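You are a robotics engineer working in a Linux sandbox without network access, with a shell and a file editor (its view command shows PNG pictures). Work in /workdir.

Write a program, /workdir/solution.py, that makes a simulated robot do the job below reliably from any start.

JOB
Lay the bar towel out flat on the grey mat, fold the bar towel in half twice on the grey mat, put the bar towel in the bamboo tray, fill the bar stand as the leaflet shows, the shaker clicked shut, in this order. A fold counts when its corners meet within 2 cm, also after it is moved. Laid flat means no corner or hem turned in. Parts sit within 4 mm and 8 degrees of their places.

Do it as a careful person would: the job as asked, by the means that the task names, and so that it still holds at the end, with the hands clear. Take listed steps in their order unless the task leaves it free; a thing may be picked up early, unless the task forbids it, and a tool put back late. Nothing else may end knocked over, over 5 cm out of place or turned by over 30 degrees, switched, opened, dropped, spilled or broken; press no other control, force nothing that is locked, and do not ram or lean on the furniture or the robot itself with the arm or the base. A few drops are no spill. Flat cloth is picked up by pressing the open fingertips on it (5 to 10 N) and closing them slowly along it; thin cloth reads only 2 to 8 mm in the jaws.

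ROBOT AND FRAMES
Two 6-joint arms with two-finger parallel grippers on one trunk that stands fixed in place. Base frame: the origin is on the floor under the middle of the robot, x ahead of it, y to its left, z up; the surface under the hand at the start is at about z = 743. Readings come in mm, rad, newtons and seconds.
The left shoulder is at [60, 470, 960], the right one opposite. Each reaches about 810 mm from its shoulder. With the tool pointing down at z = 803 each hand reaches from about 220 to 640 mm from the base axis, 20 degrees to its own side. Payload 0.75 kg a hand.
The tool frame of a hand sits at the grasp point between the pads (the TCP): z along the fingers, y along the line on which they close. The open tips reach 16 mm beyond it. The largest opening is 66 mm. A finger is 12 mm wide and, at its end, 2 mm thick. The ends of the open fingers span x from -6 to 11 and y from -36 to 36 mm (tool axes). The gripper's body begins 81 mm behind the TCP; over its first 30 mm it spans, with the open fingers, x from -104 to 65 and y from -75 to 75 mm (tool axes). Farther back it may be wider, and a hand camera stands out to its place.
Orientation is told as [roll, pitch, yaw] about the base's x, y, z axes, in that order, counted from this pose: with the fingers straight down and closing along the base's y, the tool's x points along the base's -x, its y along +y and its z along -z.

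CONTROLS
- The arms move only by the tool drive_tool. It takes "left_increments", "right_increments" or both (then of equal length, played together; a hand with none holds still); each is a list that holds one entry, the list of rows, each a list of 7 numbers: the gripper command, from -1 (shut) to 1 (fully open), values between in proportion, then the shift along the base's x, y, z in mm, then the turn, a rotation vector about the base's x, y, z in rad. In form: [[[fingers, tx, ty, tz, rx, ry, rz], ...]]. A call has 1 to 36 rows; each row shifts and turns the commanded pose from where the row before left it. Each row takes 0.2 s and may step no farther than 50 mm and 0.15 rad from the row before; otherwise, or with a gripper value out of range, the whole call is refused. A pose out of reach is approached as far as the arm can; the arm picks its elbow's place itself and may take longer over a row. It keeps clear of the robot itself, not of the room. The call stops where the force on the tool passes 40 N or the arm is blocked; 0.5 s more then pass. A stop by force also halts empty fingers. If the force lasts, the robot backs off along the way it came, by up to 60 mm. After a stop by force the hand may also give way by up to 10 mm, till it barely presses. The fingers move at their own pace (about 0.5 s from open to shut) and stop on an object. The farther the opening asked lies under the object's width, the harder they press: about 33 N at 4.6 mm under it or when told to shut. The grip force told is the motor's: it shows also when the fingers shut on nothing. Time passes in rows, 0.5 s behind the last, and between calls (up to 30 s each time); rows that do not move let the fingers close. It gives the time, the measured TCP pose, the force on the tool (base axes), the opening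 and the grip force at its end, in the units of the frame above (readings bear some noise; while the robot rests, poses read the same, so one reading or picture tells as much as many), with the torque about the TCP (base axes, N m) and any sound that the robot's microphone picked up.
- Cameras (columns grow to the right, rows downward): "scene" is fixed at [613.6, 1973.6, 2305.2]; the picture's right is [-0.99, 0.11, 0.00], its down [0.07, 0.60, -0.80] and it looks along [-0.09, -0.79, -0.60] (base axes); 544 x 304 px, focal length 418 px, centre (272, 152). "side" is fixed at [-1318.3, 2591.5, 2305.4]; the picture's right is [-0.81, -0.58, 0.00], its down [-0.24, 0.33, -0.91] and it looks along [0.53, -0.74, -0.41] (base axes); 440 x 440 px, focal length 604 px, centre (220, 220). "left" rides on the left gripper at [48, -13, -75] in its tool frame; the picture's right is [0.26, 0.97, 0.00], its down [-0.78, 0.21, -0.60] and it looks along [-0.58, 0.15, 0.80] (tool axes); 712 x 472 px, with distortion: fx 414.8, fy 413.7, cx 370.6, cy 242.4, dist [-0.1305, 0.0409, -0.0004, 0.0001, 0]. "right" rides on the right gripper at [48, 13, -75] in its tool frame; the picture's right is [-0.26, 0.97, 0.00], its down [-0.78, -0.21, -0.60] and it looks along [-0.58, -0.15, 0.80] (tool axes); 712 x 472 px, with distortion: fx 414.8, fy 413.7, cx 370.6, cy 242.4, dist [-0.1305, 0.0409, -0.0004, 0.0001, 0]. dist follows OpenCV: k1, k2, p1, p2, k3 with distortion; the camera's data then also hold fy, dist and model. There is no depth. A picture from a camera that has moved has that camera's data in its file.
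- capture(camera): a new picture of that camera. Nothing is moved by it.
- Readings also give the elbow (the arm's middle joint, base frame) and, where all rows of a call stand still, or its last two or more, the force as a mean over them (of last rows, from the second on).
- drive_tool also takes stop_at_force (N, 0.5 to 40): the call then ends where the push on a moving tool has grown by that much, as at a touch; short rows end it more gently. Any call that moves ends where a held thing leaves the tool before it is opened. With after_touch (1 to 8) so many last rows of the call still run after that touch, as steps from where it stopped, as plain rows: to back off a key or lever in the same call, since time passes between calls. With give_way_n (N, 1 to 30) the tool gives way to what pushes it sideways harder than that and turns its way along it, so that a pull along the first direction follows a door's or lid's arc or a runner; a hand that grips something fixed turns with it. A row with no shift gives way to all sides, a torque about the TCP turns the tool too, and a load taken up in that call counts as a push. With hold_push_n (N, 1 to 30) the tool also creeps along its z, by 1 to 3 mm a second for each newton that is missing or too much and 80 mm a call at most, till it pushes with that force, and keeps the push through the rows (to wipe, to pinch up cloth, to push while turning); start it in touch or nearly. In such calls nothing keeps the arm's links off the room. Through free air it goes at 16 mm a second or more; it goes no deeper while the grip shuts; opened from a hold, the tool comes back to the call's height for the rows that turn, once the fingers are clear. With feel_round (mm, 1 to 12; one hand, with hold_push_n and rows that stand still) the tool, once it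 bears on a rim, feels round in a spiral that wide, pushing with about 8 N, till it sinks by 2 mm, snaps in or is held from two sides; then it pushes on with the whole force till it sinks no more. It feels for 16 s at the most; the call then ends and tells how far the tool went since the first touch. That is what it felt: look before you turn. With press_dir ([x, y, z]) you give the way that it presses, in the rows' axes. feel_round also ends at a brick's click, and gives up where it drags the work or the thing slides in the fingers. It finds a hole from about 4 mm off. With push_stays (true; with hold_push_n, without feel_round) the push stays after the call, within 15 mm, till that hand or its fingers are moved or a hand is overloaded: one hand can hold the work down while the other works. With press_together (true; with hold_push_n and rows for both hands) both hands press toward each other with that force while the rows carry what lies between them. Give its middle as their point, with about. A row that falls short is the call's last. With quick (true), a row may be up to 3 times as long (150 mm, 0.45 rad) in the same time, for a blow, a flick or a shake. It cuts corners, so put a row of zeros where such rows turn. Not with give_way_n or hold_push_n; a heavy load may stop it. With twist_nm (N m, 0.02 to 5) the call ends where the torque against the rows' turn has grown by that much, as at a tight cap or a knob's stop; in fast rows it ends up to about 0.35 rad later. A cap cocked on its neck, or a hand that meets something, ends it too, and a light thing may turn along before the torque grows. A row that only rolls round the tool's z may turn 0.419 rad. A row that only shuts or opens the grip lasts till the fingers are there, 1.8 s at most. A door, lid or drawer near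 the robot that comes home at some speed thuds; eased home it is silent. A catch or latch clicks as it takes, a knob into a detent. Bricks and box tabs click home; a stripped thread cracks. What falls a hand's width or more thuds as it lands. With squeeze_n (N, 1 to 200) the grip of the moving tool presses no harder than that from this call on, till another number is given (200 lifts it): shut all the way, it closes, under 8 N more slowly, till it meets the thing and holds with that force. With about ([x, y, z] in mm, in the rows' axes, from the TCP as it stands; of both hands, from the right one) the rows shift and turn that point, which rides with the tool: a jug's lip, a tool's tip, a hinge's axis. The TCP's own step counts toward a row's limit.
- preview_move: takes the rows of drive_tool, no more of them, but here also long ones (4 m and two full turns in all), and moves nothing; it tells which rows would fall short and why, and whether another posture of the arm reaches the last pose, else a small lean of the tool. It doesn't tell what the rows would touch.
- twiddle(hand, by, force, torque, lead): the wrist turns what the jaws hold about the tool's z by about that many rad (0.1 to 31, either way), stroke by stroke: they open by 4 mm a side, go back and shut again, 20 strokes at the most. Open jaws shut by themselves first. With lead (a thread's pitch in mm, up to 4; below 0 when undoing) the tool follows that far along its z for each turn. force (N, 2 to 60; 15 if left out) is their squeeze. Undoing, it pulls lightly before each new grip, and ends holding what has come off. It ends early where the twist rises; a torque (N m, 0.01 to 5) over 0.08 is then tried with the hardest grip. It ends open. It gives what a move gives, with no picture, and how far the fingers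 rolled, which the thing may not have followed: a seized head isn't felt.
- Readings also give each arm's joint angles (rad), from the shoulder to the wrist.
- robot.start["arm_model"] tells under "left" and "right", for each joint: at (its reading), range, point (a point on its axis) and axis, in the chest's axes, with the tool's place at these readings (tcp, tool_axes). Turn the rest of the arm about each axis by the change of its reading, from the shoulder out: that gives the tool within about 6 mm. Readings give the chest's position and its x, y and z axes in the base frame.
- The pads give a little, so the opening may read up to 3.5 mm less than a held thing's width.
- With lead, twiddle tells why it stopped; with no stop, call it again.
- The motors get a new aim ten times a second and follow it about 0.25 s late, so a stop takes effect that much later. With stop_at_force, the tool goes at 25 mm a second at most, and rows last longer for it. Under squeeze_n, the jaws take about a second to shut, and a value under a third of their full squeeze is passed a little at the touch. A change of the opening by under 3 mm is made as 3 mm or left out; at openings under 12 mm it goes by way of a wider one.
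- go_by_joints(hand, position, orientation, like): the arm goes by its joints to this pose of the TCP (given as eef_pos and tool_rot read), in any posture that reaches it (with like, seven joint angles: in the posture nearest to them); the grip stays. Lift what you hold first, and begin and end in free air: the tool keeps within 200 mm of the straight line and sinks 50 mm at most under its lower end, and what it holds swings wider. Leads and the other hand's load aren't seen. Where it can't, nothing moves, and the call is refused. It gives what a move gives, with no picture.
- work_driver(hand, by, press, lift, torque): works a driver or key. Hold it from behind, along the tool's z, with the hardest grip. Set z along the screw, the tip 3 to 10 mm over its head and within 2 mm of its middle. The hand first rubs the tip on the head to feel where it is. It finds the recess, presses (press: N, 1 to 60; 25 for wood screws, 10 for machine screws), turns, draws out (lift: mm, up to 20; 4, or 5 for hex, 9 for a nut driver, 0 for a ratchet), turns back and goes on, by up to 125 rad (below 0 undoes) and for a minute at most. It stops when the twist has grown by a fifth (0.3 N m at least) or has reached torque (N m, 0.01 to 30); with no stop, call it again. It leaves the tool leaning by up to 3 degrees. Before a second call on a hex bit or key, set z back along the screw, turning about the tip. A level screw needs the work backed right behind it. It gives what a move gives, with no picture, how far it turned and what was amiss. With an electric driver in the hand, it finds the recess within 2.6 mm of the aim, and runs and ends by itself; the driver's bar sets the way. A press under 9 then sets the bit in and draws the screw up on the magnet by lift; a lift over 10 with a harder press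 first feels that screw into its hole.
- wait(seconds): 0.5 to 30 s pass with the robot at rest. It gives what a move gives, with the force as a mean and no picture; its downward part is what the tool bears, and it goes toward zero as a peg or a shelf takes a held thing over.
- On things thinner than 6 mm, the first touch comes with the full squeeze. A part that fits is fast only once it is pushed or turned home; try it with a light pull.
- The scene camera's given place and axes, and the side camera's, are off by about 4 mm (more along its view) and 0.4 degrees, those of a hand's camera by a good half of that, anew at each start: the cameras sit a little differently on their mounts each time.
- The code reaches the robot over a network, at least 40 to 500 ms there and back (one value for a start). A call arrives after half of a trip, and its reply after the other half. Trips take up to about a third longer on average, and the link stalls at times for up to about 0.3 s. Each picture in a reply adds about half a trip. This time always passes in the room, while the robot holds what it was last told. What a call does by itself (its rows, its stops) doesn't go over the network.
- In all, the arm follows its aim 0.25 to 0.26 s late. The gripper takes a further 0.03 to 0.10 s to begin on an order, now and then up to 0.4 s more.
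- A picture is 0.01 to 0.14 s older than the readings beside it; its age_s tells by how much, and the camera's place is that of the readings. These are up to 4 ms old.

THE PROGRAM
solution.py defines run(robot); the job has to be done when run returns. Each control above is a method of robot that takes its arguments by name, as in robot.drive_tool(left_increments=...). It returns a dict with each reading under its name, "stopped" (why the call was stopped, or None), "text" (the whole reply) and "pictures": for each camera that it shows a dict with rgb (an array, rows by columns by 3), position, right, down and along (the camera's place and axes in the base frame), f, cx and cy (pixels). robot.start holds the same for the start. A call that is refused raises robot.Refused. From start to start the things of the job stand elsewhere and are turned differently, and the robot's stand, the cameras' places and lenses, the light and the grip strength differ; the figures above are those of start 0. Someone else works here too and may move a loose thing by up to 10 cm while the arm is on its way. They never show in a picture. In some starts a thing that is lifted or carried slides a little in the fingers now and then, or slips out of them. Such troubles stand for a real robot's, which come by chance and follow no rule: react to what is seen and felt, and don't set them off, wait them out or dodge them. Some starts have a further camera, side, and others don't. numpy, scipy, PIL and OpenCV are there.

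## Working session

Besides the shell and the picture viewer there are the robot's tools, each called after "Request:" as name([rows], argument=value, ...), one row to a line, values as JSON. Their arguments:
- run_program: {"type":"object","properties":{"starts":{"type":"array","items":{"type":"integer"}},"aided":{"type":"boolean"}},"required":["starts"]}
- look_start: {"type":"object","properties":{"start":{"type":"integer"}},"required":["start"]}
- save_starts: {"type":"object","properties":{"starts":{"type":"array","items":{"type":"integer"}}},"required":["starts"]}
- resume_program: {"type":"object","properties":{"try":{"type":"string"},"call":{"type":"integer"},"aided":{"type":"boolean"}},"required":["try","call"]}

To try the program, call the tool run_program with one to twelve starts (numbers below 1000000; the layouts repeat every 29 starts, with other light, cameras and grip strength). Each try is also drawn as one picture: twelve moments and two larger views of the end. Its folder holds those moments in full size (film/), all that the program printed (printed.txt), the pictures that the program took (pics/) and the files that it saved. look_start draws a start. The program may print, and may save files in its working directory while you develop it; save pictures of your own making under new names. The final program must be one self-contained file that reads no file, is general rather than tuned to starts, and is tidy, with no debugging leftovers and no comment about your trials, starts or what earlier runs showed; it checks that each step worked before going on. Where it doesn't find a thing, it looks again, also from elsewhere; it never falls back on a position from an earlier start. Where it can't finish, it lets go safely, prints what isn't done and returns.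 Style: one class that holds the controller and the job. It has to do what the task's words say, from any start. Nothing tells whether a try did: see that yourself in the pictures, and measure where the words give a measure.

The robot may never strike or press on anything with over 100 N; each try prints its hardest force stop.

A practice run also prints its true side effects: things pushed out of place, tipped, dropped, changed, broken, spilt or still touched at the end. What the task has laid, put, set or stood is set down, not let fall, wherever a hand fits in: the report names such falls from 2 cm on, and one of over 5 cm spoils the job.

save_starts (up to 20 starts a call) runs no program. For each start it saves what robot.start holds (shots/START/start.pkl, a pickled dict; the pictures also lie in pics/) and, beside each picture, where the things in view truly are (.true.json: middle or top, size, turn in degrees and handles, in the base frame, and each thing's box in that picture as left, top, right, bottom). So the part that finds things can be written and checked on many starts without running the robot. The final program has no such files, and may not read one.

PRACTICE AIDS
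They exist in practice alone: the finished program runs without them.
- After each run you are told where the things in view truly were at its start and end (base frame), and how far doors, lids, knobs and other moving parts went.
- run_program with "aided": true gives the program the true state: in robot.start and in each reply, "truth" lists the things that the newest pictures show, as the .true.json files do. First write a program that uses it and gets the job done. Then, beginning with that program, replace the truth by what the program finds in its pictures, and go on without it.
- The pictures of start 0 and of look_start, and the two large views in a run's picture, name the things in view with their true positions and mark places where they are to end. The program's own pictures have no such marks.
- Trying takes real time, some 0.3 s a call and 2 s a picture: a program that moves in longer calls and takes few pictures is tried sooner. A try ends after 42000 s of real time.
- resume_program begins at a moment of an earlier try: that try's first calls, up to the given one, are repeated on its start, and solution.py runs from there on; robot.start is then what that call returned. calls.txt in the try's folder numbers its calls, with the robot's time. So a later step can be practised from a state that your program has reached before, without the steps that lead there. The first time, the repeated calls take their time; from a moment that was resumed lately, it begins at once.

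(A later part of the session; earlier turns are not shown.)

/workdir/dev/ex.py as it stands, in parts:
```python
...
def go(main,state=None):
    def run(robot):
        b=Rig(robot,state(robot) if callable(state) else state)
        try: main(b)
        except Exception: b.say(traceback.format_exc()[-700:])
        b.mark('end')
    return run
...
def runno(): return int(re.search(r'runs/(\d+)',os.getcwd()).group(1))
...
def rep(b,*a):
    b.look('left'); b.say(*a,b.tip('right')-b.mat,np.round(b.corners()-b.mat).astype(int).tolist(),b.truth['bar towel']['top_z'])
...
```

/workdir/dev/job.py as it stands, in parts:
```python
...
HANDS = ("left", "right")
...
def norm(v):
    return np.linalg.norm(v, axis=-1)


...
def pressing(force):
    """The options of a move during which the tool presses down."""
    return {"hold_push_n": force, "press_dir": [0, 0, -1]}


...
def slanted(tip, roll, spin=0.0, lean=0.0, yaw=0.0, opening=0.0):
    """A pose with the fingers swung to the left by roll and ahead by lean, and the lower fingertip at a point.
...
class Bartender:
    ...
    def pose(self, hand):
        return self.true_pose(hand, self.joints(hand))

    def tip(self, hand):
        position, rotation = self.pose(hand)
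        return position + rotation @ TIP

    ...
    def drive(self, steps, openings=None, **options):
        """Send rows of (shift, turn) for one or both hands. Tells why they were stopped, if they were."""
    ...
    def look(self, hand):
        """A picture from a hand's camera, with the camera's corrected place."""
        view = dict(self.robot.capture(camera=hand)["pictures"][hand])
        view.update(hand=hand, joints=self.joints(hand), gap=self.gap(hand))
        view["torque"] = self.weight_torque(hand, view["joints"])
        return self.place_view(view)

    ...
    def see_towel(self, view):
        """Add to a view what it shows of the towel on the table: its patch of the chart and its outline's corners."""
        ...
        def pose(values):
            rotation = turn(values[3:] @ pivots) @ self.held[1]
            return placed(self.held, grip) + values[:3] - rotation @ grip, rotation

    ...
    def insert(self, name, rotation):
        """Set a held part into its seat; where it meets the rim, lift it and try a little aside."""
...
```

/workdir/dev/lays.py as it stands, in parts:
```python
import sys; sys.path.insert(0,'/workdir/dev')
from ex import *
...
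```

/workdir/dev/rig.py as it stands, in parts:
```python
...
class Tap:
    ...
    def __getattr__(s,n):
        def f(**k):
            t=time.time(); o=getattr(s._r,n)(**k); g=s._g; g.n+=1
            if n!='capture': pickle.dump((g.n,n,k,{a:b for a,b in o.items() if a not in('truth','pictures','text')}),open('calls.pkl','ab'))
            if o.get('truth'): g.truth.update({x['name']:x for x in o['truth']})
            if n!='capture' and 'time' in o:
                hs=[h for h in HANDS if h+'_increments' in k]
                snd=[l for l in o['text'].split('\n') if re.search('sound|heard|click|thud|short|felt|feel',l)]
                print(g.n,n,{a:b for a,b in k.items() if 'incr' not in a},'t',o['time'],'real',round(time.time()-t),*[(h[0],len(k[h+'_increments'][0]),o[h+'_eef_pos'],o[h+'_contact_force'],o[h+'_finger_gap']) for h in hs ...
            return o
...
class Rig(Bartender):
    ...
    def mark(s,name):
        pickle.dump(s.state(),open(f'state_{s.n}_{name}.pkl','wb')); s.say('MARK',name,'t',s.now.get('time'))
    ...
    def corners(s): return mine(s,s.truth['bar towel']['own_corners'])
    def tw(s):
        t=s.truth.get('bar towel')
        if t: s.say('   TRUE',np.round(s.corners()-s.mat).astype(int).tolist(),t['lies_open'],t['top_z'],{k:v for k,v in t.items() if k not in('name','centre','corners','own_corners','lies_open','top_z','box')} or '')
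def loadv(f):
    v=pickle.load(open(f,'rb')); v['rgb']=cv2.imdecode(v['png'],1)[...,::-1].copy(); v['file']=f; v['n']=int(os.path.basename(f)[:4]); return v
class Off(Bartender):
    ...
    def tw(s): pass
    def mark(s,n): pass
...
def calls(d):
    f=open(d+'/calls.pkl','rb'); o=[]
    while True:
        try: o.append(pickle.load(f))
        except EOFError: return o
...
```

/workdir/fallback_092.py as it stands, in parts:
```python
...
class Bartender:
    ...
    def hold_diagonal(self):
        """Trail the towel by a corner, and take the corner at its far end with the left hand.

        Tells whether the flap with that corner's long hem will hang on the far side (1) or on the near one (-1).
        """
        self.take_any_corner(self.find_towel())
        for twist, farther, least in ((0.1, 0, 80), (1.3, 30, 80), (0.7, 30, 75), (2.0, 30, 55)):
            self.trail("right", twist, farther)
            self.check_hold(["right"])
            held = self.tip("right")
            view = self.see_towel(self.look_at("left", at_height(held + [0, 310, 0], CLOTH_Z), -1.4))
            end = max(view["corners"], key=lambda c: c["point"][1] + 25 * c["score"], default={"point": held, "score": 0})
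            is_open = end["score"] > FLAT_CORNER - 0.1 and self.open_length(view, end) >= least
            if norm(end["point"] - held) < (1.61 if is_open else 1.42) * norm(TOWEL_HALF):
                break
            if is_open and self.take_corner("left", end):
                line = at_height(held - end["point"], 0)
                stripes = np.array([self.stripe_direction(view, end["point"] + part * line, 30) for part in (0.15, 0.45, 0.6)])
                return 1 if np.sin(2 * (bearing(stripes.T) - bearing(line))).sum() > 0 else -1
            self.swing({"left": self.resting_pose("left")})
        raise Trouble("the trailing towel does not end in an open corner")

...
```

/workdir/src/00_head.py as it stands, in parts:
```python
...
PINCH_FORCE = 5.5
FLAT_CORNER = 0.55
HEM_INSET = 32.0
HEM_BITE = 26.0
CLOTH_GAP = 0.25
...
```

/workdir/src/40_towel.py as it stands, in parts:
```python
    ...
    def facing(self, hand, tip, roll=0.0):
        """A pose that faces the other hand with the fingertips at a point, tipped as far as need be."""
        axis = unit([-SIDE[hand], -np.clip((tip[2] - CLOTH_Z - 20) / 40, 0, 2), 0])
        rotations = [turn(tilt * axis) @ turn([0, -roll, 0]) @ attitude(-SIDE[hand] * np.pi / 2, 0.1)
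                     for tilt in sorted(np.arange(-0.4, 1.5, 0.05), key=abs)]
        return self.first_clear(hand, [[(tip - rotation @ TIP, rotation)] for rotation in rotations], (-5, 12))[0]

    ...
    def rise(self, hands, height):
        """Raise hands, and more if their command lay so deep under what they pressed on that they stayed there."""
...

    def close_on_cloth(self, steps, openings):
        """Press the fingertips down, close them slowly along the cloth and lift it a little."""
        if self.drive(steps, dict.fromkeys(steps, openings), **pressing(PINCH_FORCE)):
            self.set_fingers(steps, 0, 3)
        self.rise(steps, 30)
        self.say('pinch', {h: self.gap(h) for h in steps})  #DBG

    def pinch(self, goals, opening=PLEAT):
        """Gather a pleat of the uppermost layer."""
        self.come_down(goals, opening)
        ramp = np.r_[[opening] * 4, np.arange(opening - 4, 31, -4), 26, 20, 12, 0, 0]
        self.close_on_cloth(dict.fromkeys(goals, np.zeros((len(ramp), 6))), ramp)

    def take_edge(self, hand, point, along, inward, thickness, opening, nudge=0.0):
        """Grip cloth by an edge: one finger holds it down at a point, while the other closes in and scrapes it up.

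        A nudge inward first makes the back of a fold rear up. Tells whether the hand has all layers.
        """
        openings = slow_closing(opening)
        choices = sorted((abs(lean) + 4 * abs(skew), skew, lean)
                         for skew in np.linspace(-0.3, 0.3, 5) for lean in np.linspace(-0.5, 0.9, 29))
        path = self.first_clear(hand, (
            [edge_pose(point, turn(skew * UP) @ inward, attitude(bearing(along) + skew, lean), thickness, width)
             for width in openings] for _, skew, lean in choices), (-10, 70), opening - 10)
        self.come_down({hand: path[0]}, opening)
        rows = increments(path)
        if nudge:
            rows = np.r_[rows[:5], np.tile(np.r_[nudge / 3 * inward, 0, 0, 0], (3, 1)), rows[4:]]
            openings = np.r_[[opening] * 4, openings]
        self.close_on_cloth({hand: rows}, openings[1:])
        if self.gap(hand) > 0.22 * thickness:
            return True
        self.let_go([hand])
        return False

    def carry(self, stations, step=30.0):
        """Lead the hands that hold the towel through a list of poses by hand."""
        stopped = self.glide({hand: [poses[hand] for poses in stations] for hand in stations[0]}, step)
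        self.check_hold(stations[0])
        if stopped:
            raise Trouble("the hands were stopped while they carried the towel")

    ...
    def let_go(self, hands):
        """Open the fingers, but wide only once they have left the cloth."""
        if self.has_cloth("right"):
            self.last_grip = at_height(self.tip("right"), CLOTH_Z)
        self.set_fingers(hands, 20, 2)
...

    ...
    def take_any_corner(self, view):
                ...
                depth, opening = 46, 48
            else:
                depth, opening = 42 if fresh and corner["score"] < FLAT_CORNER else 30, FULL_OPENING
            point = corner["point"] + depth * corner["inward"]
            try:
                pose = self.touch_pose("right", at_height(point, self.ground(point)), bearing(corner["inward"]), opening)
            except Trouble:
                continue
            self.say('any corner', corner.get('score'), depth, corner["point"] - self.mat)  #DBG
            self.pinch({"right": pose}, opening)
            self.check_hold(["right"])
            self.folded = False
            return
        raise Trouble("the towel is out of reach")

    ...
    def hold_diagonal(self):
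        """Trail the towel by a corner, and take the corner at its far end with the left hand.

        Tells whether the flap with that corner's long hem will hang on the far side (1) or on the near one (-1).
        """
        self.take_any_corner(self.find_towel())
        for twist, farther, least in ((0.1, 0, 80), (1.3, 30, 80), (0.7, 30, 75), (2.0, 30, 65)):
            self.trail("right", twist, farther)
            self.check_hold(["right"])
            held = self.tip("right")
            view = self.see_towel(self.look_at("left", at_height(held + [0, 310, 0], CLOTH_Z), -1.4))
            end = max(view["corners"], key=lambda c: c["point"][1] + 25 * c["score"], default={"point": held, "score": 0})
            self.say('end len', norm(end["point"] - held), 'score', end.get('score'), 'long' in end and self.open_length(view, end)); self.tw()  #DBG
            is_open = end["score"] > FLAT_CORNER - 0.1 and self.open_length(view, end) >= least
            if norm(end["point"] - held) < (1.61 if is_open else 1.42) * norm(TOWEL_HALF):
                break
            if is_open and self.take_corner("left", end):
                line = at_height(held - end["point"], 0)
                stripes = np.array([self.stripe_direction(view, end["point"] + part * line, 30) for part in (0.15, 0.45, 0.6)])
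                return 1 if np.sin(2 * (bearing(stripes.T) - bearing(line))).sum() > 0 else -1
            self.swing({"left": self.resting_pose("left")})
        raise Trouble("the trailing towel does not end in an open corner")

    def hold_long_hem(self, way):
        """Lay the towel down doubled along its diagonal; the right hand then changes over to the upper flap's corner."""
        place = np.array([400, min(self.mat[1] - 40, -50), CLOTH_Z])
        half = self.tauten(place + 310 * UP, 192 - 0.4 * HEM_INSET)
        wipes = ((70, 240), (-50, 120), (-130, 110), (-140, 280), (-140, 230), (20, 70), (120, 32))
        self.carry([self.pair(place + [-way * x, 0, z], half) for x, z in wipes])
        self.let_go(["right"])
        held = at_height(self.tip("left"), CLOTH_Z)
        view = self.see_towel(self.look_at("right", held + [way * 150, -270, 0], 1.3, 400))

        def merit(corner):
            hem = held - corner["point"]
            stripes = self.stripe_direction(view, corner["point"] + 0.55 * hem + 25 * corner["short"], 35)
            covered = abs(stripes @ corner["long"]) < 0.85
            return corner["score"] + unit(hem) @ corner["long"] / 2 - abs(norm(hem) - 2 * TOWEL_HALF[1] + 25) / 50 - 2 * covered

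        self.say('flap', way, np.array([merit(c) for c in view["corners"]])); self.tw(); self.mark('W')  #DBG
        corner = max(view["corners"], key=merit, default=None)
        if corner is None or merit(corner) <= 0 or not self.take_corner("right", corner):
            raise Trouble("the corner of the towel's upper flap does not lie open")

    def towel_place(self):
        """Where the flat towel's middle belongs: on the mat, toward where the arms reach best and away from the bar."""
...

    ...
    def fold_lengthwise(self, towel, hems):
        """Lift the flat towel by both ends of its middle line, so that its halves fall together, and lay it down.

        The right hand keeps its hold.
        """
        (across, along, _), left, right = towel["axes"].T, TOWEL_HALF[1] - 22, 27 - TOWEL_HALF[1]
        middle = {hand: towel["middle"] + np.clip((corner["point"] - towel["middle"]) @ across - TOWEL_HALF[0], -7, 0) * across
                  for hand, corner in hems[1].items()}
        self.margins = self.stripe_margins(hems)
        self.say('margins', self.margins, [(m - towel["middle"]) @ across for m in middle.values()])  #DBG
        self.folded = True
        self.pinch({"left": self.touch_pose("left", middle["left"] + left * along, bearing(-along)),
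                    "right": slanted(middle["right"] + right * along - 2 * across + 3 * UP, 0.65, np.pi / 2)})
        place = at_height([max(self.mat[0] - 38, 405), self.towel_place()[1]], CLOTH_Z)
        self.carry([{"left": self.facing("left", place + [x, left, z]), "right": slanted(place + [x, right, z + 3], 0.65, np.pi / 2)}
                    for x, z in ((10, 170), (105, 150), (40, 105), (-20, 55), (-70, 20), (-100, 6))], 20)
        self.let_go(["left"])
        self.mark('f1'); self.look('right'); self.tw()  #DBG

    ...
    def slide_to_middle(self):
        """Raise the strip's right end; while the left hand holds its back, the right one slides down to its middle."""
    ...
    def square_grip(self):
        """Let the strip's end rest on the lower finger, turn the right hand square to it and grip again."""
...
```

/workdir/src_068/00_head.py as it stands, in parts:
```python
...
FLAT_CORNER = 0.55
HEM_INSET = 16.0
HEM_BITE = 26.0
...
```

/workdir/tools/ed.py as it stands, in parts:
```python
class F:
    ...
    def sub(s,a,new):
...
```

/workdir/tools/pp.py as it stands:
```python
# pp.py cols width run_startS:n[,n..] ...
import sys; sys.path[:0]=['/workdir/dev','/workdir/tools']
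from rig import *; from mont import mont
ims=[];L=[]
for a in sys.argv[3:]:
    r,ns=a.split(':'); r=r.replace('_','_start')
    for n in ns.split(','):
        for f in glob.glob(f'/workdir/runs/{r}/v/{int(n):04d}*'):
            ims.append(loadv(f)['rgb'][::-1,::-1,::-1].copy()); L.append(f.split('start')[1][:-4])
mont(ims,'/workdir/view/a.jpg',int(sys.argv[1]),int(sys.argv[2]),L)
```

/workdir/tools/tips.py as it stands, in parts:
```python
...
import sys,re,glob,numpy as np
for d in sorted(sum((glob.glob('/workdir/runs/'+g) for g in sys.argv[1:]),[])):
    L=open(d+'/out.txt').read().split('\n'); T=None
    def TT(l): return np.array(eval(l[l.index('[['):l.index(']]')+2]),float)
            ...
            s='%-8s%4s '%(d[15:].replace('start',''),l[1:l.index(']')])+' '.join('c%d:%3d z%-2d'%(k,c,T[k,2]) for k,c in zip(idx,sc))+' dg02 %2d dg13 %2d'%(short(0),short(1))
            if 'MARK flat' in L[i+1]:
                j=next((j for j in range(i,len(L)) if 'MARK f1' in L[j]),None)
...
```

```bash
cd /workdir && cat > tools/inset.py <<'E'
# inset.py GLOB.. : edge pinches before a lay: true inset/bite of the finger, and the corner's score after the lay
import sys; sys.path[:0]=['/workdir/dev']
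from rig import *
out=[]
for d in sorted(sum((glob.glob('/workdir/runs/'+g) for g in sys.argv[1:]),[])):
    b=Off(d); b.say=lambda *a:0; C=calls(d); L=open(d+'/out.txt').read().split('\n'); V=sorted(glob.glob(d+'/v/*')); T=None; k=0; grasps=0
    for l in L:
        if 'any corner' in l: grasps+=1
        if 'TRUE' in l: T=np.array(eval(l[l.index('[['):l.index(']]')+2]),float)
        if 'flat?' in l:
            k+=1
            if k>1: break
            n=int(l[1:l.index(']')]); sc=eval(l.split('?')[1].rsplit(' ',1)[0])
            for j,h in enumerate(HANDS):
                I=[i for i,c in enumerate(C) if c[0]<n and 'hold_push_n' in c[2] and h+'_increments' in c[2]]
                if not I or round((C[I[-1]][2][h+'_increments'][0][0][0]+1)*33)!=37: continue
                i=I[-1]; v=loadv([f for f in V if int(f.split('/')[-1][:4])<C[i][0]][-1]); b.truth=v['truth']; tc=b.corners()
                b.now=C[i][3]; tip=b.tip(h); R=b.pose(h)[1]; ci=int(norm(tc-tip).argmin())
                c=min(b.see_towel(v)['corners'],key=lambda c:norm(c['point']-tc[ci]))
                b.now=C[i-1][3]; t0=b.tip(h)
                dg=463.6-norm((T[ci]-T[(ci+2)%4])[:2])
                out.append((ci%2,(tip-tc[ci])@c['long'],'%-7s g%d %s c%d in %3.0f>%3.0f bite %3.0f lean %5.2f pre %2.0f z%-2.0f gap %4.1f %3.1f | %3d z%-2d dg %2d'%(d[15:].replace('start',''),grasps,h[0],ci,(t0-tc[ci])@c['long'],(tip-tc[ci])@c['long'],(tip-tc[ci])@c['short'],R[:,2]@c['long'],100*c['score'],tc[ci,2]-743,C[i][3][h+'_finger_gap'],C[i+1][3][h+'_finger_gap'],sc[j],T[ci,2],dg)))
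for o in sorted(out):
    if o[0]: print(o[2])
print([(round(o[1]),int(o[2].split('|')[1].split()[0])) for o in sorted(out) if not o[0]])
E
python3 tools/inset.py '081_*' '089_*' '090_*' '092_*' '097_*' '098_*'
```

```text
97_129  g4 r c3 in  13> 13 bite   9 lean -0.02 pre 61 z19 gap  1.9 1.9 |  82 z-2 dg 89
90_87   g3 r c3 in  14> 14 bite  16 lean -0.01 pre 80 z10 gap  7.3 1.9 |  84 z8  dg 25
81_68   g7 l c3 in  15> 15 bite  21 lean -0.02 pre 84 z10 gap  7.6 1.8 |  83 z6  dg  6
81_73   g1 l c1 in  16> 15 bite  11 lean -0.00 pre 86 z3  gap  8.6 2.6 |  85 z3  dg  0
97_130  g3 r c3 in  15> 16 bite  18 lean  0.00 pre 86 z1  gap  1.9 1.7 |  53 z15 dg 37
90_101  g1 r c3 in  16> 16 bite  14 lean -0.03 pre 77 z8  gap  2.0 2.0 |  88 z7  dg  9
81_62   g1 l c1 in  14> 16 bite  11 lean  0.00 pre 84 z4  gap  1.9 1.9 |  70 z9  dg  0
89_94   g1 l c1 in  16> 16 bite  18 lean -0.00 pre 88 z3  gap  2.0 2.0 |  84 z2  dg -1
81_67   g1 l c1 in  17> 16 bite  18 lean  0.10 pre 88 z3  gap  1.4 1.2 |  85 z6  dg -1
97_128  g3 l c1 in  16> 16 bite  21 lean -0.02 pre 83 z1  gap  2.3 1.9 |  31 z1  dg 13
97_146  g1 l c1 in  14> 17 bite  12 lean -0.00 pre 85 z2  gap  0.9 0.9 |  85 z3  dg  6
81_70   g4 l c3 in  18> 17 bite  15 lean  0.00 pre 82 z5  gap  6.2 2.1 |  77 z1  dg -3
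97_134  g1 l c1 in  16> 17 bite  18 lean  0.00 pre 87 z2  gap  2.4 2.0 |  41 z9  dg 12
81_71   g5 r c3 in  17> 17 bite  18 lean -0.01 pre 79 z14 gap  8.1 2.0 |  88 z13 dg  6
89_77   g2 l c1 in  14> 17 bite  12 lean -0.00 pre 89 z2  gap  7.6 2.2 |  85 z1  dg -1
92_118  g1 l c1 in  16> 17 bite  14 lean  0.00 pre 83 z4  gap  3.2 1.8 |  84 z1  dg -1
81_72   g1 r c3 in  16> 17 bite  15 lean -0.01 pre 83 z1  gap  2.0 2.0 |  86 z3  dg  7
97_145  g1 l c1 in  18> 18 bite  15 lean  0.05 pre 87 z3  gap  0.9 0.9 |  82 z1  dg  0
90_88   g1 l c1 in  17> 18 bite  10 lean  0.05 pre 86 z2  gap  3.4 0.8 |  76 z6  dg  2
97_127  g1 l c1 in  17> 18 bite  12 lean -0.01 pre 81 z3  gap  1.6 1.1 |  82 z3  dg  2
90_97   g1 l c1 in  17> 18 bite  15 lean  0.05 pre 89 z3  gap  1.1 1.1 |  76 z7  dg  2
92_121  g2 l c1 in  17> 18 bite  16 lean -0.01 pre 80 z1  gap  4.8 2.1 |  43 z1  dg  9
90_103  g1 l c1 in  16> 18 bite  18 lean  0.07 pre 91 z1  gap  1.5 1.5 |  80 z3  dg  1
81_61   g1 l c1 in  17> 18 bite  12 lean  0.05 pre 84 z2  gap  1.6 1.6 |  86 z3  dg -4
92_120  g1 l c1 in  16> 18 bite  20 lean  0.01 pre 85 z4  gap  1.8 1.8 |  84 z2  dg  3
90_96   g1 l c1 in  18> 18 bite  12 lean  0.10 pre 85 z4  gap  3.1 0.7 |  84 z2  dg  0
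92_106  g1 l c1 in  17> 19 bite  18 lean  0.01 pre 87 z1  gap  1.5 1.5 |   7 z8  dg 15
89_95   g3 r c1 in  15> 19 bite  17 lean -0.00 pre 89 z1  gap  2.0 2.0 |  77 z14 dg 19
89_76   g1 l c1 in  16> 19 bite  21 lean  0.00 pre 88 z1  gap  2.0 2.0 |  86 z2  dg  0
89_89   g1 l c1 in  20> 19 bite  12 lean  0.11 pre 86 z1  gap  2.4 1.6 |  83 z2  dg -3
90_104  g1 l c1 in  17> 19 bite  17 lean -0.00 pre 85 z1  gap  1.5 1.5 |  83 z4  dg  1
81_58   g4 l c3 in  19> 19 bite  11 lean  0.00 pre 80 z1  gap  4.1 1.9 |  82 z1  dg -2
92_116  g1 l c1 in  16> 19 bite  15 lean  0.10 pre 87 z3  gap  1.6 1.6 |  84 z3  dg  0
89_93   g1 l c1 in  17> 19 bite  16 lean  0.02 pre 91 z2  gap  1.7 1.7 |  72 z1  dg  5
90_102  g10 l c3 in  22> 20 bite   3 lean  0.07 pre 66 z12 gap  2.1 1.3 |  79 z1  dg  0
90_91   g1 l c1 in  19> 20 bite   9 lean  0.05 pre 83 z2  gap  3.9 1.8 |  85 z1  dg -1
92_124  g3 l c3 in  17> 20 bite  17 lean -0.00 pre 86 z4  gap  6.5 1.9 |  81 z3  dg -3
97_133  g1 l c1 in  21> 20 bite   7 lean  0.13 pre 75 z10 gap  8.2 1.8 |  83 z1  dg -2
92_125  g1 l c1 in  20> 21 bite  15 lean  0.10 pre 85 z3  gap  7.6 6.3 |  84 z1  dg -1
92_123  g1 l c1 in  19> 21 bite   6 lean  0.01 pre 85 z2  gap  5.4 1.8 |  87 z1  dg  0
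97_135  g1 l c1 in  18> 21 bite  15 lean  0.02 pre 88 z2  gap  0.9 0.9 |  82 z3  dg  0
92_117  g1 l c1 in  17> 22 bite  12 lean  0.06 pre 85 z3  gap  2.0 1.7 |  84 z2  dg  0
92_119  g2 l c3 in  15> 22 bite  16 lean  0.02 pre 80 z1  gap  1.7 1.7 |  76 z2  dg  3
92_105  g1 l c1 in  21> 23 bite  11 lean  0.48 pre 85 z5  gap  8.2 7.6 |  83 z1  dg  3
90_99   g2 l c3 in  16> 23 bite  14 lean  0.01 pre 85 z4  gap  2.9 1.7 |  80 z11 dg  1
89_75   g1 l c1 in  22> 23 bite  16 lean  0.34 pre 80 z3  gap  2.0 2.0 | -20 z11 dg 14
90_100  g2 l c1 in  20> 23 bite  11 lean  0.02 pre 90 z5  gap  8.6 2.2 |  85 z1  dg -5
89_92   g8 r c3 in  21> 23 bite   4 lean -0.01 pre 76 z12 gap  6.1 1.5 |  78 z12 dg 16
97_126  g1 l c1 in  18> 23 bite  13 lean  0.02 pre 87 z1  gap  2.8 1.0 |  70 z3  dg 20
90_90   g5 l c3 in  22> 25 bite  19 lean  0.26 pre 82 z11 gap  1.6 1.6 |  13 z16 dg 46
97_132  g1 l c1 in  21> 26 bite  12 lean  0.16 pre 81 z5  gap  1.5 1.5 |  87 z5  dg  3
89_74   g1 l c1 in  20> 28 bite  19 lean  0.08 pre 83 z11 gap  2.0 2.0 |  83 z1  dg -2
89_98   g1 l c1 in  24> 28 bite  20 lean  0.31 pre 82 z7  gap  8.1 2.2 |  87 z1  dg -1
81_59   g3 l c1 in  26> 32 bite  13 lean  0.19 pre 85 z16 gap  5.2 2.2 |  84 z1  dg  0
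98_154  g1 l c1 in  30> 32 bite  21 lean  0.00 pre 89 z2  gap  2.4 2.4 | -19 z21 dg 16
98_150  g2 l c1 in  31> 33 bite  15 lean -0.00 pre 82 z1  gap  2.1 2.1 | -18 z1  dg 15
98_147  g1 l c1 in  34> 35 bite  17 lean  0.11 pre 89 z2  gap  7.7 1.5 |  81 z3  dg  1
98_151  g1 l c1 in  33> 36 bite  16 lean  0.01 pre 86 z3  gap  1.9 1.9 |  73 z1  dg 17
98_149  g1 l c1 in  38> 39 bite   9 lean  0.44 pre 79 z7  gap  1.8 1.8 |  40 z2  dg 14
98_152  g1 l c1 in  36> 39 bite   7 lean  0.03 pre 86 z3  gap  3.9 1.6 |  88 z1  dg -2
98_163  g1 l c1 in  36> 39 bite   9 lean  0.30 pre 84 z2  gap  7.4 1.4 |  77 z1  dg 34
98_160  g1 l c1 in  39> 42 bite   9 lean  0.20 pre 84 z5  gap  1.4 1.4 |  84 z1  dg -1
98_148  g1 l c1 in  36> 43 bite  15 lean  0.02 pre 85 z3  gap  2.1 1.8 | -55 z21 dg 15
[(6, 77), (12, 80), (14, 52), (15, 82), (15, 81), (15, 64), (15, 81), (16, 83), (16, 68), (16, 79), (16, 61), (16, 45), (16, 84), (16, 86), (16, 68), (16, 86), (16, 83), (16, 70), (16, 82), (16, 85), (16, 80), (16, 85), (16, 85), (17, 62), (17, 84), (17, 86), (17, 53), (17, 83), (17, 83), (17, 78), (17, 84), (17, 79), (17, 72), (17, -41), (17, 80), (17, 79), (18, 58), (18, 77), (18, 79), (18, 82), (18, 58), (18, 79), (18, 89), (19, 56), (19, 84), (19, 82), (19, 87), (20, 74), (20, 82), (22, 55), (23, 81), (23, -1), (24, 69), (32, 86), (32, 87), (32, 88), (32, 83), (33, 87), (33, 79), (34, 34), (34, 84), (35, 84), (35, 84)]
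```

```bash
cd /workdir && cat > tools/layers.py <<'E'
# layers.py GLOB.. : corners by layer (1 bottom..4 top) relative to layer 2, after fold 2 and in the tray
import sys,re,glob,numpy as np
A=[]
for d in sorted(sum((glob.glob('/workdir/runs/'+g) for g in sys.argv[1:]),[])):
    L=open(d+'/out.txt').read().split('\n')
    def T(i):
        l=next(x for x in L[i:] if 'TRUE' in x); return np.array(eval(l[l.index('[['):l.index(']]')+2]),float)
    def S(i): return next((x.split('short')[1].replace(' ','') for x in L[i:i+8] if 'short [' in x),'[]')
    for i,l in enumerate(L):
        if 'TRUE' in l: tt=T(i)
        if 'MARK flat' in l: m=tt.mean(0); idx=[int(((tt-m)@[a,b,0]).argmax()) for a,b in((-1,1),(1,1),(1,-1),(-1,-1))]
        if 'MARK f1' in l: t=T(i)[idx]; sh=(t[1,1]-t[0,1],t[2,1]-t[3,1])
        if 'MARK f2' in l: t2=T(i)[idx]; s2=S(i)
        if 'pinch' in l: g=l.split(':')[-1].strip(' }')
        if 'MARK tray' in l:
            t3=T(i)[idx]; yaw=float(L[i+1].split()[-1]); c,s=np.cos(yaw),np.sin(yaw); r=(t3-t3[1])@[[c,-s,0],[s,c,0],[0,0,1]]; q=t2-t2[1]
            D=lambda t,k:np.linalg.norm(t[:,None,:k]-t[None,:,:k],axis=-1).max()
            f=lambda r:' '.join('%3d,%3d'%tuple(np.round(r[k,:2])) for k in(0,2,3))
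            print('%-7s sh%3d%3d | %s d%2d %-7s| g%-4s %s z%2d d%2d/%2d %s'%(d[15:].replace('start',''),*sh,f(q),D(t2,2),s2,g,f(r),r[3,2],D(t3,2),D(t3,3),S(i)))
            A.append(np.r_[q[[0,2,3],:2].ravel(),r[[0,2,3],:2].ravel()])
A=np.array(A); np.set_printoptions(precision=1,suppress=True,linewidth=200); print(np.median(A,0)); print(1.48*np.median(abs(A-np.median(A,0)),0))
E
python3 tools/layers.py '090_*' '092_*' '097_*' '098_*'
```

```text
90_100  sh -3 -3 |  -2,  4   3,  5   1,  0 d 5 [11,1] | g9.0    0,  1   3,  3   6, -9 z 3 d12/12 [11,3]
90_101  sh-18-13 |  -1, 15   2, 24  10,  5 d24 [2,-1] | g6.7    1, 11   1, 16   7, -6 z 7 d22/23 [-1,-6]
90_102  sh -5 -1 |   0,  4   3,  1  -3, -3 d 7 [27,-8]| g10.4   2,  2   4,  0   6, -6 z 1 d 8/ 9 [7,-3]
90_103  sh  5  8 |  -1, -2  -4, -1   1,  1 d 5 [13,-12]| g4.8   -1, -1   1, -3   6, -7 z 9 d 9/14 [4,-8]
90_104  sh  0 -4 |  -1,  2  -6, 10  -7,  5 d11 [7,-2] | g3.3    0,  0  -7,  7  -4, -5 z 6 d12/13 [10,3]
90_87   sh  1  9 |   0,  0 -27,-23   2, -6 d35 [25,-11]| g12.0   0,  0 -26,-22   0,-11 z18 d33/34 [9,-4]
90_88   sh  2  3 |   1,  1  -1,  7  -1,  5 d 7 [5,-3] | g4.4    0, -1  -2,  5  -3,  2 z 5 d 6/ 7 [3,-3]
90_90   sh  1  4 |  -1,  0  -1,  2   2,  2 d 3 [8,-7] | g6.4    1, -1   1, -3   2, -2 z14 d 3/15 [2,-5]
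90_91   sh -1 -2 |  -2,  3  -2,  9   0,  3 d 9 [10,-2]| g3.6   -1,  1   0,  3  -1,  1 z 4 d 3/ 5 [4,-2]
90_96   sh  5  4 |  22, -3  30,-10  29, -9 d31 [12,4] | g11.2  20, -1  32,-13  34,-13 z 0 d36/36 [11,6]
90_97   sh -1 -1 |  -1,  2  -3,  6  -4,  3 d 6 [6,0]  | g7.7    0,  0  -3,  4  -2, -6 z 3 d10/10 [10,0]
90_99   sh  7  9 |  10, -1  17,  0  20,  1 d20 [5,-5] | g4.1   11, -2  15, -1  18, -5 z 4 d18/18 [2,-3]
92_105  sh  3  3 |   1,  1   4,  6   5,  4 d 7 [-1,2] | g3.6    2, -1  -1,  1  -2,  2 z 2 d 5/ 6 [1,0]
92_106  sh  3 -4 |  -6, -3   0, 18   1, 13 d21 [-2,8] | g8.2   -2, -1  -3,  9   4, -8 z 2 d18/18 [-4,11]
92_116  sh -2 -1 |  -2,  1   0,  8   0,  5 d 8 [-1,2] | g7.8   -1, -1  -1,  1   0, -6 z 3 d 7/ 7 [-2,2]
92_117  sh  0  1 |  -1,  4  -1, 10  -1,  7 d10 [-2,4] | g7.5   -1,  0  -2,  7  -1, -2 z 4 d 9/ 9 [0,4]
92_118  sh  0  4 |  -5,  2   5, -3   5, -4 d11 [-3,4] | g11.2  -2,  0   7, -6   6, -6 z 2 d10/10 [-2,2]
92_119  sh -4  0 |  -2,  4   6, 10   8,  6 d11 [-2,6] | g7.6    1,  0   4,  5   9, -7 z 2 d13/13 [-2,5]
92_120  sh  2 -1 |  -3, -1   6, 15   4, 10 d18 [0,8]  | g3.1   -2, -1   3, 12   1, 10 z 1 d13/13 [1,3]
92_121  sh  2  0 |  -2,  2   7,  8  12,  3 d14 [-5,8] | g3.3   -1, -1   5,  3  11, -4 z 1 d12/12 [-4,5]
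92_122  sh -3 -2 |  -1,  4   1, 10   4,  4 d10 [-2,4] | g8.7    1,  0   0,  1   4, -8 z 4 d 9/11 [-1,4]
92_123  sh -1 -2 |  -2,  4  -3, 16   0,  8 d16 [-3,9] | g3.6   -1,  1  -5, 10  -3, -2 z 3 d12/12 [-1,8]
92_124  sh -3 -1 |  -2,  5  -1,  9  -8, -5 d15 [-3,6] | g8.7   -1,  2  -4, 12 -12,-15 z15 d28/30 [-4,0]
92_125  sh -1  0 |  -1,  3   6, 10   7,  4 d11 [-2,4] | g7.6    0,  0   3,  4   6, -8 z 2 d12/12 [-2,8]
97_126  sh  4  0 |  -4,  0  -2,  8  -1,  4 d 8 [-1,5] | g8.8   -2, -2  -1,  4   1, -9 z 4 d13/13 [-2,9]
97_127  sh  0 -2 |  -1,  2   1, 13   2,  7 d13 [-2,6] | g9.5    0, -1   1,  6   7,-11 z 1 d18/18 [-6,12]
97_128  sh 18  3 | -15,-16   7,  5   5,  2 d30 [-1,2] | g8.0  -14,-18   6,  2   5, -2 z13 d27/27 [-3,2]
97_129  sh-14 -2 |  12, 15  20, 22  24, 13 d29 [-9,-6]| g3.4   15, 17  20, 14  22,  1 z 2 d25/25 [-7,4]
97_130  sh -2  1 |   1,  5   3, 16   5,  9 d16 [0,6]  | g3.6    1,  1   2,  9  10, -7 z 1 d17/18 [-3,0]
97_131  sh -3  7 |  -2,  6   2, -2   6, -2 d11 [-5,8] | g8.4   -1,  3   0, -5   6,-12 z14 d16/23 [-4,4]
97_132  sh  1  5 |  -3,  1   7, 11   8,  7 d14 [-3,6] | g3.4   -2, -2  -3,  5  -1, -2 z 3 d 7/ 7 [-1,4]
97_133  sh -2 -2 |   0,  5  11, 10   9,  3 d14 [-2,8] | g8.1    1,  2   8,  4  10, -8 z 1 d13/13 [-4,8]
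97_134  sh -9 -8 |  -2,  5   4,  6   1, -2 d 8 [-1,8] | g3.4   -1,  2   4,  5  -2, -4 z 4 d10/11 [-2,4]
97_135  sh -2 -2 |  -1,  3   2, 16   2,  8 d16 [-1,7] | g7.2   -1,  1  -2,  7   6,-11 z 2 d19/19 [-6,14]
97_135  sh-22 -3 |   0, 10   3, 14   6,  2 d14 [-1,8] | g7.8    0,  8   2, 12   6, -5 z 4 d17/17 [-3,14]
97_145  sh -5 -5 |  -1,  5   3, 21   4, 10 d21 [-4,8] | g4.9    0,  2  -1,  8   1, -2 z 4 d10/10 [-2,6]
97_146  sh  6 -2 |  -1,  0  -2, 15  -3, 10 d15 [1,4]  | g3.4   -1, -2  -4,  6   8,-11 z11 d20/22 [-7,13]
98_148  sh  9 13 | -10,  3   7,  5  11, -2 d21 [-4,10]| g8.3   -7,  0   6, -3  11,-13 z13 d22/25 [-4,6]
98_152  sh -1 -2 |  -1,  6  -1, 16  -3,  9 d16 [1,7]  | g8.2    0,  2  -3,  8   1,-11 z 2 d19/20 [-5,12]
[-1.   3.   2.   9.   2.   4.   0.   0.   0.5  4.3  4.9 -6. ]
[1.5 3.  4.4 5.9 4.4 4.4 1.5 1.5 4.6 4.9 6.3 5.7]
```

```bash
cd /workdir; for r in 089 090 092 097 098; do python3 tools/ov.py $r | grep -v "^ " | sed 's/FLAT.*//' | awk '{s=$1; n=gsub(/:A/,":A"); if(n>1) print s%29":"substr($0,1,150)}'; done | sed 's/end in an open corner/E/g; s/flap does not lie open/F/g' | sort -n
```

```text
0:87 72:A30 82!is not in right hand! 94:A42 t214 105!E! 118:A30 t402 t350 t387 W1 L L 213:
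2:147 72:A30 t409 W1 L L L L L L 285:A46 t374 W-1 L 335:
3:119 72:A30 t360 84!E! 97:A46 t389 t369 t394 W1 L 161:
3:90 72:A30 t372 84!E! 97:A46 103!is not in right hand! 116:A30 t382 t319 137!E! 150:A46 t330 t318 169!end in an
4:149 72:A30 t380 t391 W1 L L L L L L 290:A46 t403 t384 t380 t356 324!E! 332!towel does not lie flat! TOWEL FAILED
5:121 72:A42 t240 83!E! 96:A30 t420 t409 W-1 L 151:
5:150 72:A42 t283 84!E! 97:A30 t413 t378 t421 W-1 L L L L 280!not get hold of towel! L 313:
5:92 72:A42 t174 83!E! 96:A50 t326 107!E! 120:A50 127!is not in right hand! 139:A30 t346 150!end in an open corn
6:122 72:A30 t399 t392 t392 t350 105!E! 123!hand cannot get at towel! 127!hand cannot get at towel! 129!hold of a long hem! 147:A30 
8:124 72:A42 t155 84!E! 97:A30 t350 108!E! 121:A30 t411 W-1 L 170:
8:153 72:A42 t172 84!E! 97:A30 t343 108!E! 121:A30 t344 t411 t403 t395 W1 169!F! 182:A46 t3
8:95 72:A42 t129 84!E! 97:A30 t355 W1 123!towel's upper flap is hidden! 136:A50 t399 t388 W1 L L 224:
9:154 72:A30 t406 W1 L L L L 220!hand cannot get at towel! L L 289:A46 295!is not in right hand! 310:
12:128 72:A30 t285 83!E! 96:A30 t396 t399 t377 t299 131!E! 144:A30 t402 W-1 L 194:
12:99 80:A30 t329 91!E! 104:A30 t433 W-1 L 152:
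13:100 80:A30 t390 W-1 126!F! 139:A30 t411 W1 L 188:
13:129 72:A30 t375 W-1 98!F! 111:A30 t371 122!E! 135:A46 t396 W1 163!F! 176:A30 t412 t405 t
14:130 70:A30 t319 83!E! 96:A30 t355 t366 114!E! 127:A30 t431 W1 165!is not in left hand! 197!not where it should
15:102 72:A30 t384 t387 t401 t304 104!E! 117:A30 t410 W1 145!F! 158:A30 t347 t398 t339 t375 192!end in an open c
15:131 72:A30 t391 t391 t397 t355 104!E! L L 212!is not in right hand! 231:A30 t381 t298 250!E! 263:A30 t372 t403
18:134 72:A30 t411 W1 L L L L L L 298:A46 t412 W-1 L 346:
19:77 72:A30 78!is not in right hand! 90:A30 t399 W1 L 138:
```

```bash
cd /workdir && python3 - <<'E'
import sys; sys.path.insert(0,'tools')
from ed import F
f=F('40_towel.py')
f.sub("192 - 0.4 * HEM_INSET","186").sub("(2.0, 30, 65))","(2.0, 30, 55))")
F('00_head.py').sub("HEM_INSET = 32.0","HEM_INSET = 16.0").sub("HEM_BITE = 26.0","HEM_BITE = 22.0\nSHEAR = 12.0")
f.rep('''    def close_on_cloth(''','''        self.rise(steps, 30)''','''    def close_on_cloth(self, hands, rows, openings):
        """Press the fingertips down, close them slowly along the cloth and lift it a little.

        Cloth that shifts between the pads may end the call early; the fingers then go on from where they are.
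        """
        for _ in range(5):
            if not self.drive(dict.fromkeys(hands, rows), dict.fromkeys(hands, openings), **pressing(PINCH_FORCE)):
                break
            gap = min(map(self.gap, hands))
            rows, openings = np.r_[np.zeros((3, 6)), rows[openings < gap - 2]], np.r_[[gap] * 3, openings[openings < gap - 2]]
            openings[-1] = 0
''')
f.sub("self.rise(steps, 30)","self.rise(hands, 30)").sub("{h: self.gap(h) for h in steps}","{h: self.gap(h) for h in hands}")
f.sub("self.close_on_cloth(dict.fromkeys(goals, np.zeros((len(ramp), 6))), ramp)","self.close_on_cloth(list(goals), np.zeros((len(ramp), 6)), ramp)")
f.sub("self.close_on_cloth({hand: rows}, openings[1:])","self.close_on_cloth([hand], rows, openings[1:])")
f.rep('''        self.carry([{"left": self.facing("left", place + [x, left, z])''','''        self.let_go(["left"])
        self.mark('f1')''','''        stations = ((10, 0, 170), (105, -SHEAR, 150), (40, -SHEAR, 105), (-20, -SHEAR, 55), (-70, -SHEAR / 2, 20), (-100, 0, 6))
        self.carry([{"left": self.facing("left", point + [0, left, 0]), "right": slanted(point + [0, right, 3], 0.65, np.pi / 2)}
                    for point in place + stations], 20)
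''')
E
python3 tools/build.py
cat > dev/shear.py <<'E'
import sys; sys.path.insert(0,'/workdir/dev')
from ex import *
import job
V=eval(open('/workdir/dev/variants.txt').read())
def main(b):
    job.SHEAR=V[runno()]; b.come_down=lambda *a:0; b.mark=lambda n:0; b.opening=dict.fromkeys(HANDS,52)
    c={'point':b.mat+0,'score':1,'margin':15.3}
    b.fold_lengthwise({'axes':np.eye(3),'middle':b.towel_place()},{w:{h:c for h in HANDS} for w in(1,-1)})
    b.slide_to_middle(); b.square_grip(); b.look('right'); b.tw()
run=go(main,'/workdir/runs/092_start124/state_170_flat.pkl')
E
echo "{99:0,100:20,101:12}" > dev/variants.txt; cp dev/shear.py solution.py
```

```text
(no output)
```

Request:
resume_program(try="092_start124", call=173, aided=true)

```text
start 124: the program ran to its end; ended at 379 s after 22 calls; force stops 0; side effects: bar towel is still touched; picture: runs/099_start124/film.png
truly, at the start (base frame, mm): bar towel middle [627.0, -422.0, 761.0], its own corners [[629.0, -484.0, 741.0], [732.0, -465.0, 750.0], [615.0, -340.0, 744.0], [592.0, -467.0, 741.0]], 18% lying open; grey mat top [456.0, -30.0, 743.0], turned -90.0 degrees; towel tray top [404.0, -452.0, 746.0], turned -91.0 degrees; bamboo bar stand middle [592.0, 238.0, 755.0], turned -8.0 degrees; gold shaker tin middle [385.0, 305.0, 790.0], turned -3.0 degrees; gold jigger middle [288.0, 280.0, 777.0], turned 5.0 degrees; small bitters bottle middle [445.0, 404.0, 785.0], turned -172.0 degrees; wooden muddler middle [355.0, 376.0, 802.0], turned -86.0 degrees; gold strainer dome middle [325.0, 478.0, 764.0], turned 13.0 degrees; gold shaker cap middle [478.0, 338.0, 751.0], turned 125.0 degrees
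truly, at the end (base frame, mm): bar towel middle [379.0, -34.0, 747.0], its own corners [[444.0, -219.0, 751.0], [444.0, -218.0, 753.0], [432.0, 152.0, 756.0], [432.0, 155.0, 744.0]], 49% lying open; grey mat top [456.0, -30.0, 743.0], turned -90.0 degrees; towel tray top [404.0, -452.0, 746.0], turned -91.0 degrees; bamboo bar stand middle [592.0, 238.0, 755.0], turned -8.0 degrees; gold shaker tin middle [385.0, 305.0, 790.0], turned -3.0 degrees; gold jigger middle [288.0, 280.0, 777.0], turned 5.0 degrees; small bitters bottle middle [445.0, 404.0, 785.0], turned -172.0 degrees; wooden muddler middle [355.0, 376.0, 802.0], turned -86.0 degrees; gold strainer dome middle [325.0, 478.0, 764.0], turned 13.0 degrees; gold shaker cap middle [478.0, 338.0, 751.0], turned 125.0 degrees; bamboo tray middle [404.0, -452.0, 751.0], turned -91.0 degrees
```

Request:
resume_program(try="092_start124", call=173, aided=true)

```text
start 124: the program ran to its end; ended at 379 s after 22 calls; force stops 0; side effects: bar towel is still touched; picture: runs/100_start124/film.png
truly, at the start (base frame, mm): bar towel middle [627.0, -422.0, 761.0], its own corners [[629.0, -484.0, 741.0], [732.0, -465.0, 750.0], [615.0, -340.0, 744.0], [592.0, -467.0, 741.0]], 18% lying open; grey mat top [456.0, -30.0, 743.0], turned -90.0 degrees; towel tray top [404.0, -452.0, 746.0], turned -91.0 degrees; bamboo bar stand middle [592.0, 238.0, 755.0], turned -8.0 degrees; gold shaker tin middle [385.0, 305.0, 790.0], turned -3.0 degrees; gold jigger middle [288.0, 280.0, 777.0], turned 5.0 degrees; small bitters bottle middle [445.0, 404.0, 785.0], turned -172.0 degrees; wooden muddler middle [355.0, 376.0, 802.0], turned -86.0 degrees; gold strainer dome middle [325.0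, 478.0, 764.0], turned 13.0 degrees; gold shaker cap middle [478.0, 338.0, 751.0], turned 125.0 degrees
truly, at the end (base frame, mm): bar towel middle [379.0, -35.0, 747.0], its own corners [[443.0, -222.0, 751.0], [446.0, -219.0, 751.0], [433.0, 152.0, 756.0], [433.0, 153.0, 744.0]], 49% lying open; grey mat top [456.0, -30.0, 743.0], turned -90.0 degrees; towel tray top [404.0, -452.0, 746.0], turned -91.0 degrees; bamboo bar stand middle [592.0, 238.0, 755.0], turned -8.0 degrees; gold shaker tin middle [385.0, 305.0, 790.0], turned -3.0 degrees; gold jigger middle [288.0, 280.0, 777.0], turned 5.0 degrees; small bitters bottle middle [445.0, 404.0, 785.0], turned -172.0 degrees; wooden muddler middle [355.0, 376.0, 802.0], turned -86.0 degrees; gold strainer dome middle [325.0, 478.0, 764.0], turned 13.0 degrees; gold shaker cap middle [478.0, 338.0, 751.0], turned 125.0 degrees; bamboo tray middle [404.0, -452.0, 751.0], turned -91.0 degrees
```

```bash
cd /workdir && cat runs/099*/out.txt runs/100*/out.txt | cut -c1-150; head -4 runs/099*/moves.txt | cut -c1-300
```

```text
[170] margins {1: 15.3, -1: 23.3} [np.float64(-7.0), np.float64(-7.0)]
[173] pinch {'left': 2.7, 'right': 1.9}
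[177]    TRUE [[-20, -183, 1], [-19, -184, 2], [-20, 190, 14], [-21, 190, 1]] 0.49 761.0 
[183] beside 1.9 [-7.6 26.2 -2.4]
[183]    TRUE [[-25, -184, 3], [-25, -183, 5], [-21, 189, 13], [-21, 190, 1]] 0.32 861.0 
[186] slid [  4.7  -6.4 -68. ]
[186]    TRUE [[-26, -184, 1], [-24, -183, 2], [-21, 189, 13], [-21, 190, 1]] 0.32 863.0 
[192]    TRUE [[-14, -189, 8], [-14, -188, 10], [-22, 182, 13], [-22, 185, 1]] 0.49 776.0 
[170] margins {1: 15.3, -1: 23.3} [np.float64(-7.0), np.float64(-7.0)]
[173] pinch {'left': 2.3, 'right': 1.9}
[177]    TRUE [[-20, -187, 1], [-19, -185, 2], [-20, 189, 13], [-22, 186, 1]] 0.49 761.0 
[183] beside 1.9 [-7.6 25.2 -1.8]
[183]    TRUE [[-27, -187, 3], [-25, -184, 4], [-20, 189, 13], [-22, 186, 1]] 0.34 860.0 
[186] slid [  5.5  -6.6 -68.8]
[186]    TRUE [[-27, -187, 3], [-25, -184, 2], [-20, 189, 13], [-22, 186, 1]] 0.34 862.0 
[192]    TRUE [[-16, -192, 8], [-12, -189, 8], [-21, 182, 13], [-21, 183, 1]] 0.49 777.0 
171 drive_tool {'hold_push_n': 5.5, 'press_dir': [0, 0, -1]} t 330.6 real 10 ('l', 14, [438.5, 157.6, 759.5], [-2.7, 1.8, 2.8], 19.4) ('r', 14, [442.6, -186.0, 759.2], [-0.3, -1.2, 5.1], 18.2) stopped in row 11 (left hand): the held thing left the tool; the commanded pose is now the measured one 
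172 drive_tool {'hold_push_n': 5.5, 'press_dir': [0, 0, -1]} t 337.9 real 28 ('l', 6, [441.0, 157.1, 759.3], [-5.5, 4.2, 7.5], 2.7) ('r', 6, [444.9, -184.9, 759.0], [-3.9, -2.7, 7.3], 1.9)  
173 drive_tool {} t 338.9 real 4 ('l', 2, [434.7, 161.9, 766.4], [-0.4, -0.9, -2.5], 2.7) ('r', 2, [441.8, -186.9, 770.3], [4.9, 1.4, -3.5], 1.9)  
174 drive_tool {} t 345.2 real 20 ('l', 28, [318.2, 151.4, 763.1], [3.6, -2.5, -1.4], 2.7) ('r', 28, [320.2, -190.2, 760.3], [4.4, -0.5, 2.8], 1.9)  
```

```bash
cd /workdir; python3 tools/pp.py 3 440 090_100:126 097_129:98,163 090_102:145 098_153:169 089_95:123 092_119:84 090_90:84 097_129:122 097_130:83,114 097_128:83; for a in 090_start100:126 097_start129:98 097_start129:163 090_start102:145 098_start153:169; do grep -A1 "^\[${a#*:}\] flap" runs/${a%:*}/out.txt | cut -c1-120; done
```

```text
[126] flap -1 [-2.6 -7.9 -1.1]
[126]    TRUE [[-153, -12, 4], [65, 127, 41], [14, -47, 20], [49, -287, -2]] 0.52 793.0 
[98] flap -1 [-2.6 -6.2 -5.5 -1.1]
[98]    TRUE [[-150, -12, 1], [65, 134, 54], [29, -36, 8], [92, -283, -2]] 0.53 797.0 
[169] flap 1 [-1.2]
[169]    TRUE [[-186, 11, 6], [-183, -251, 5], [40, 23, 1], [-168, 155, 14]] 0.53 778.0 
```

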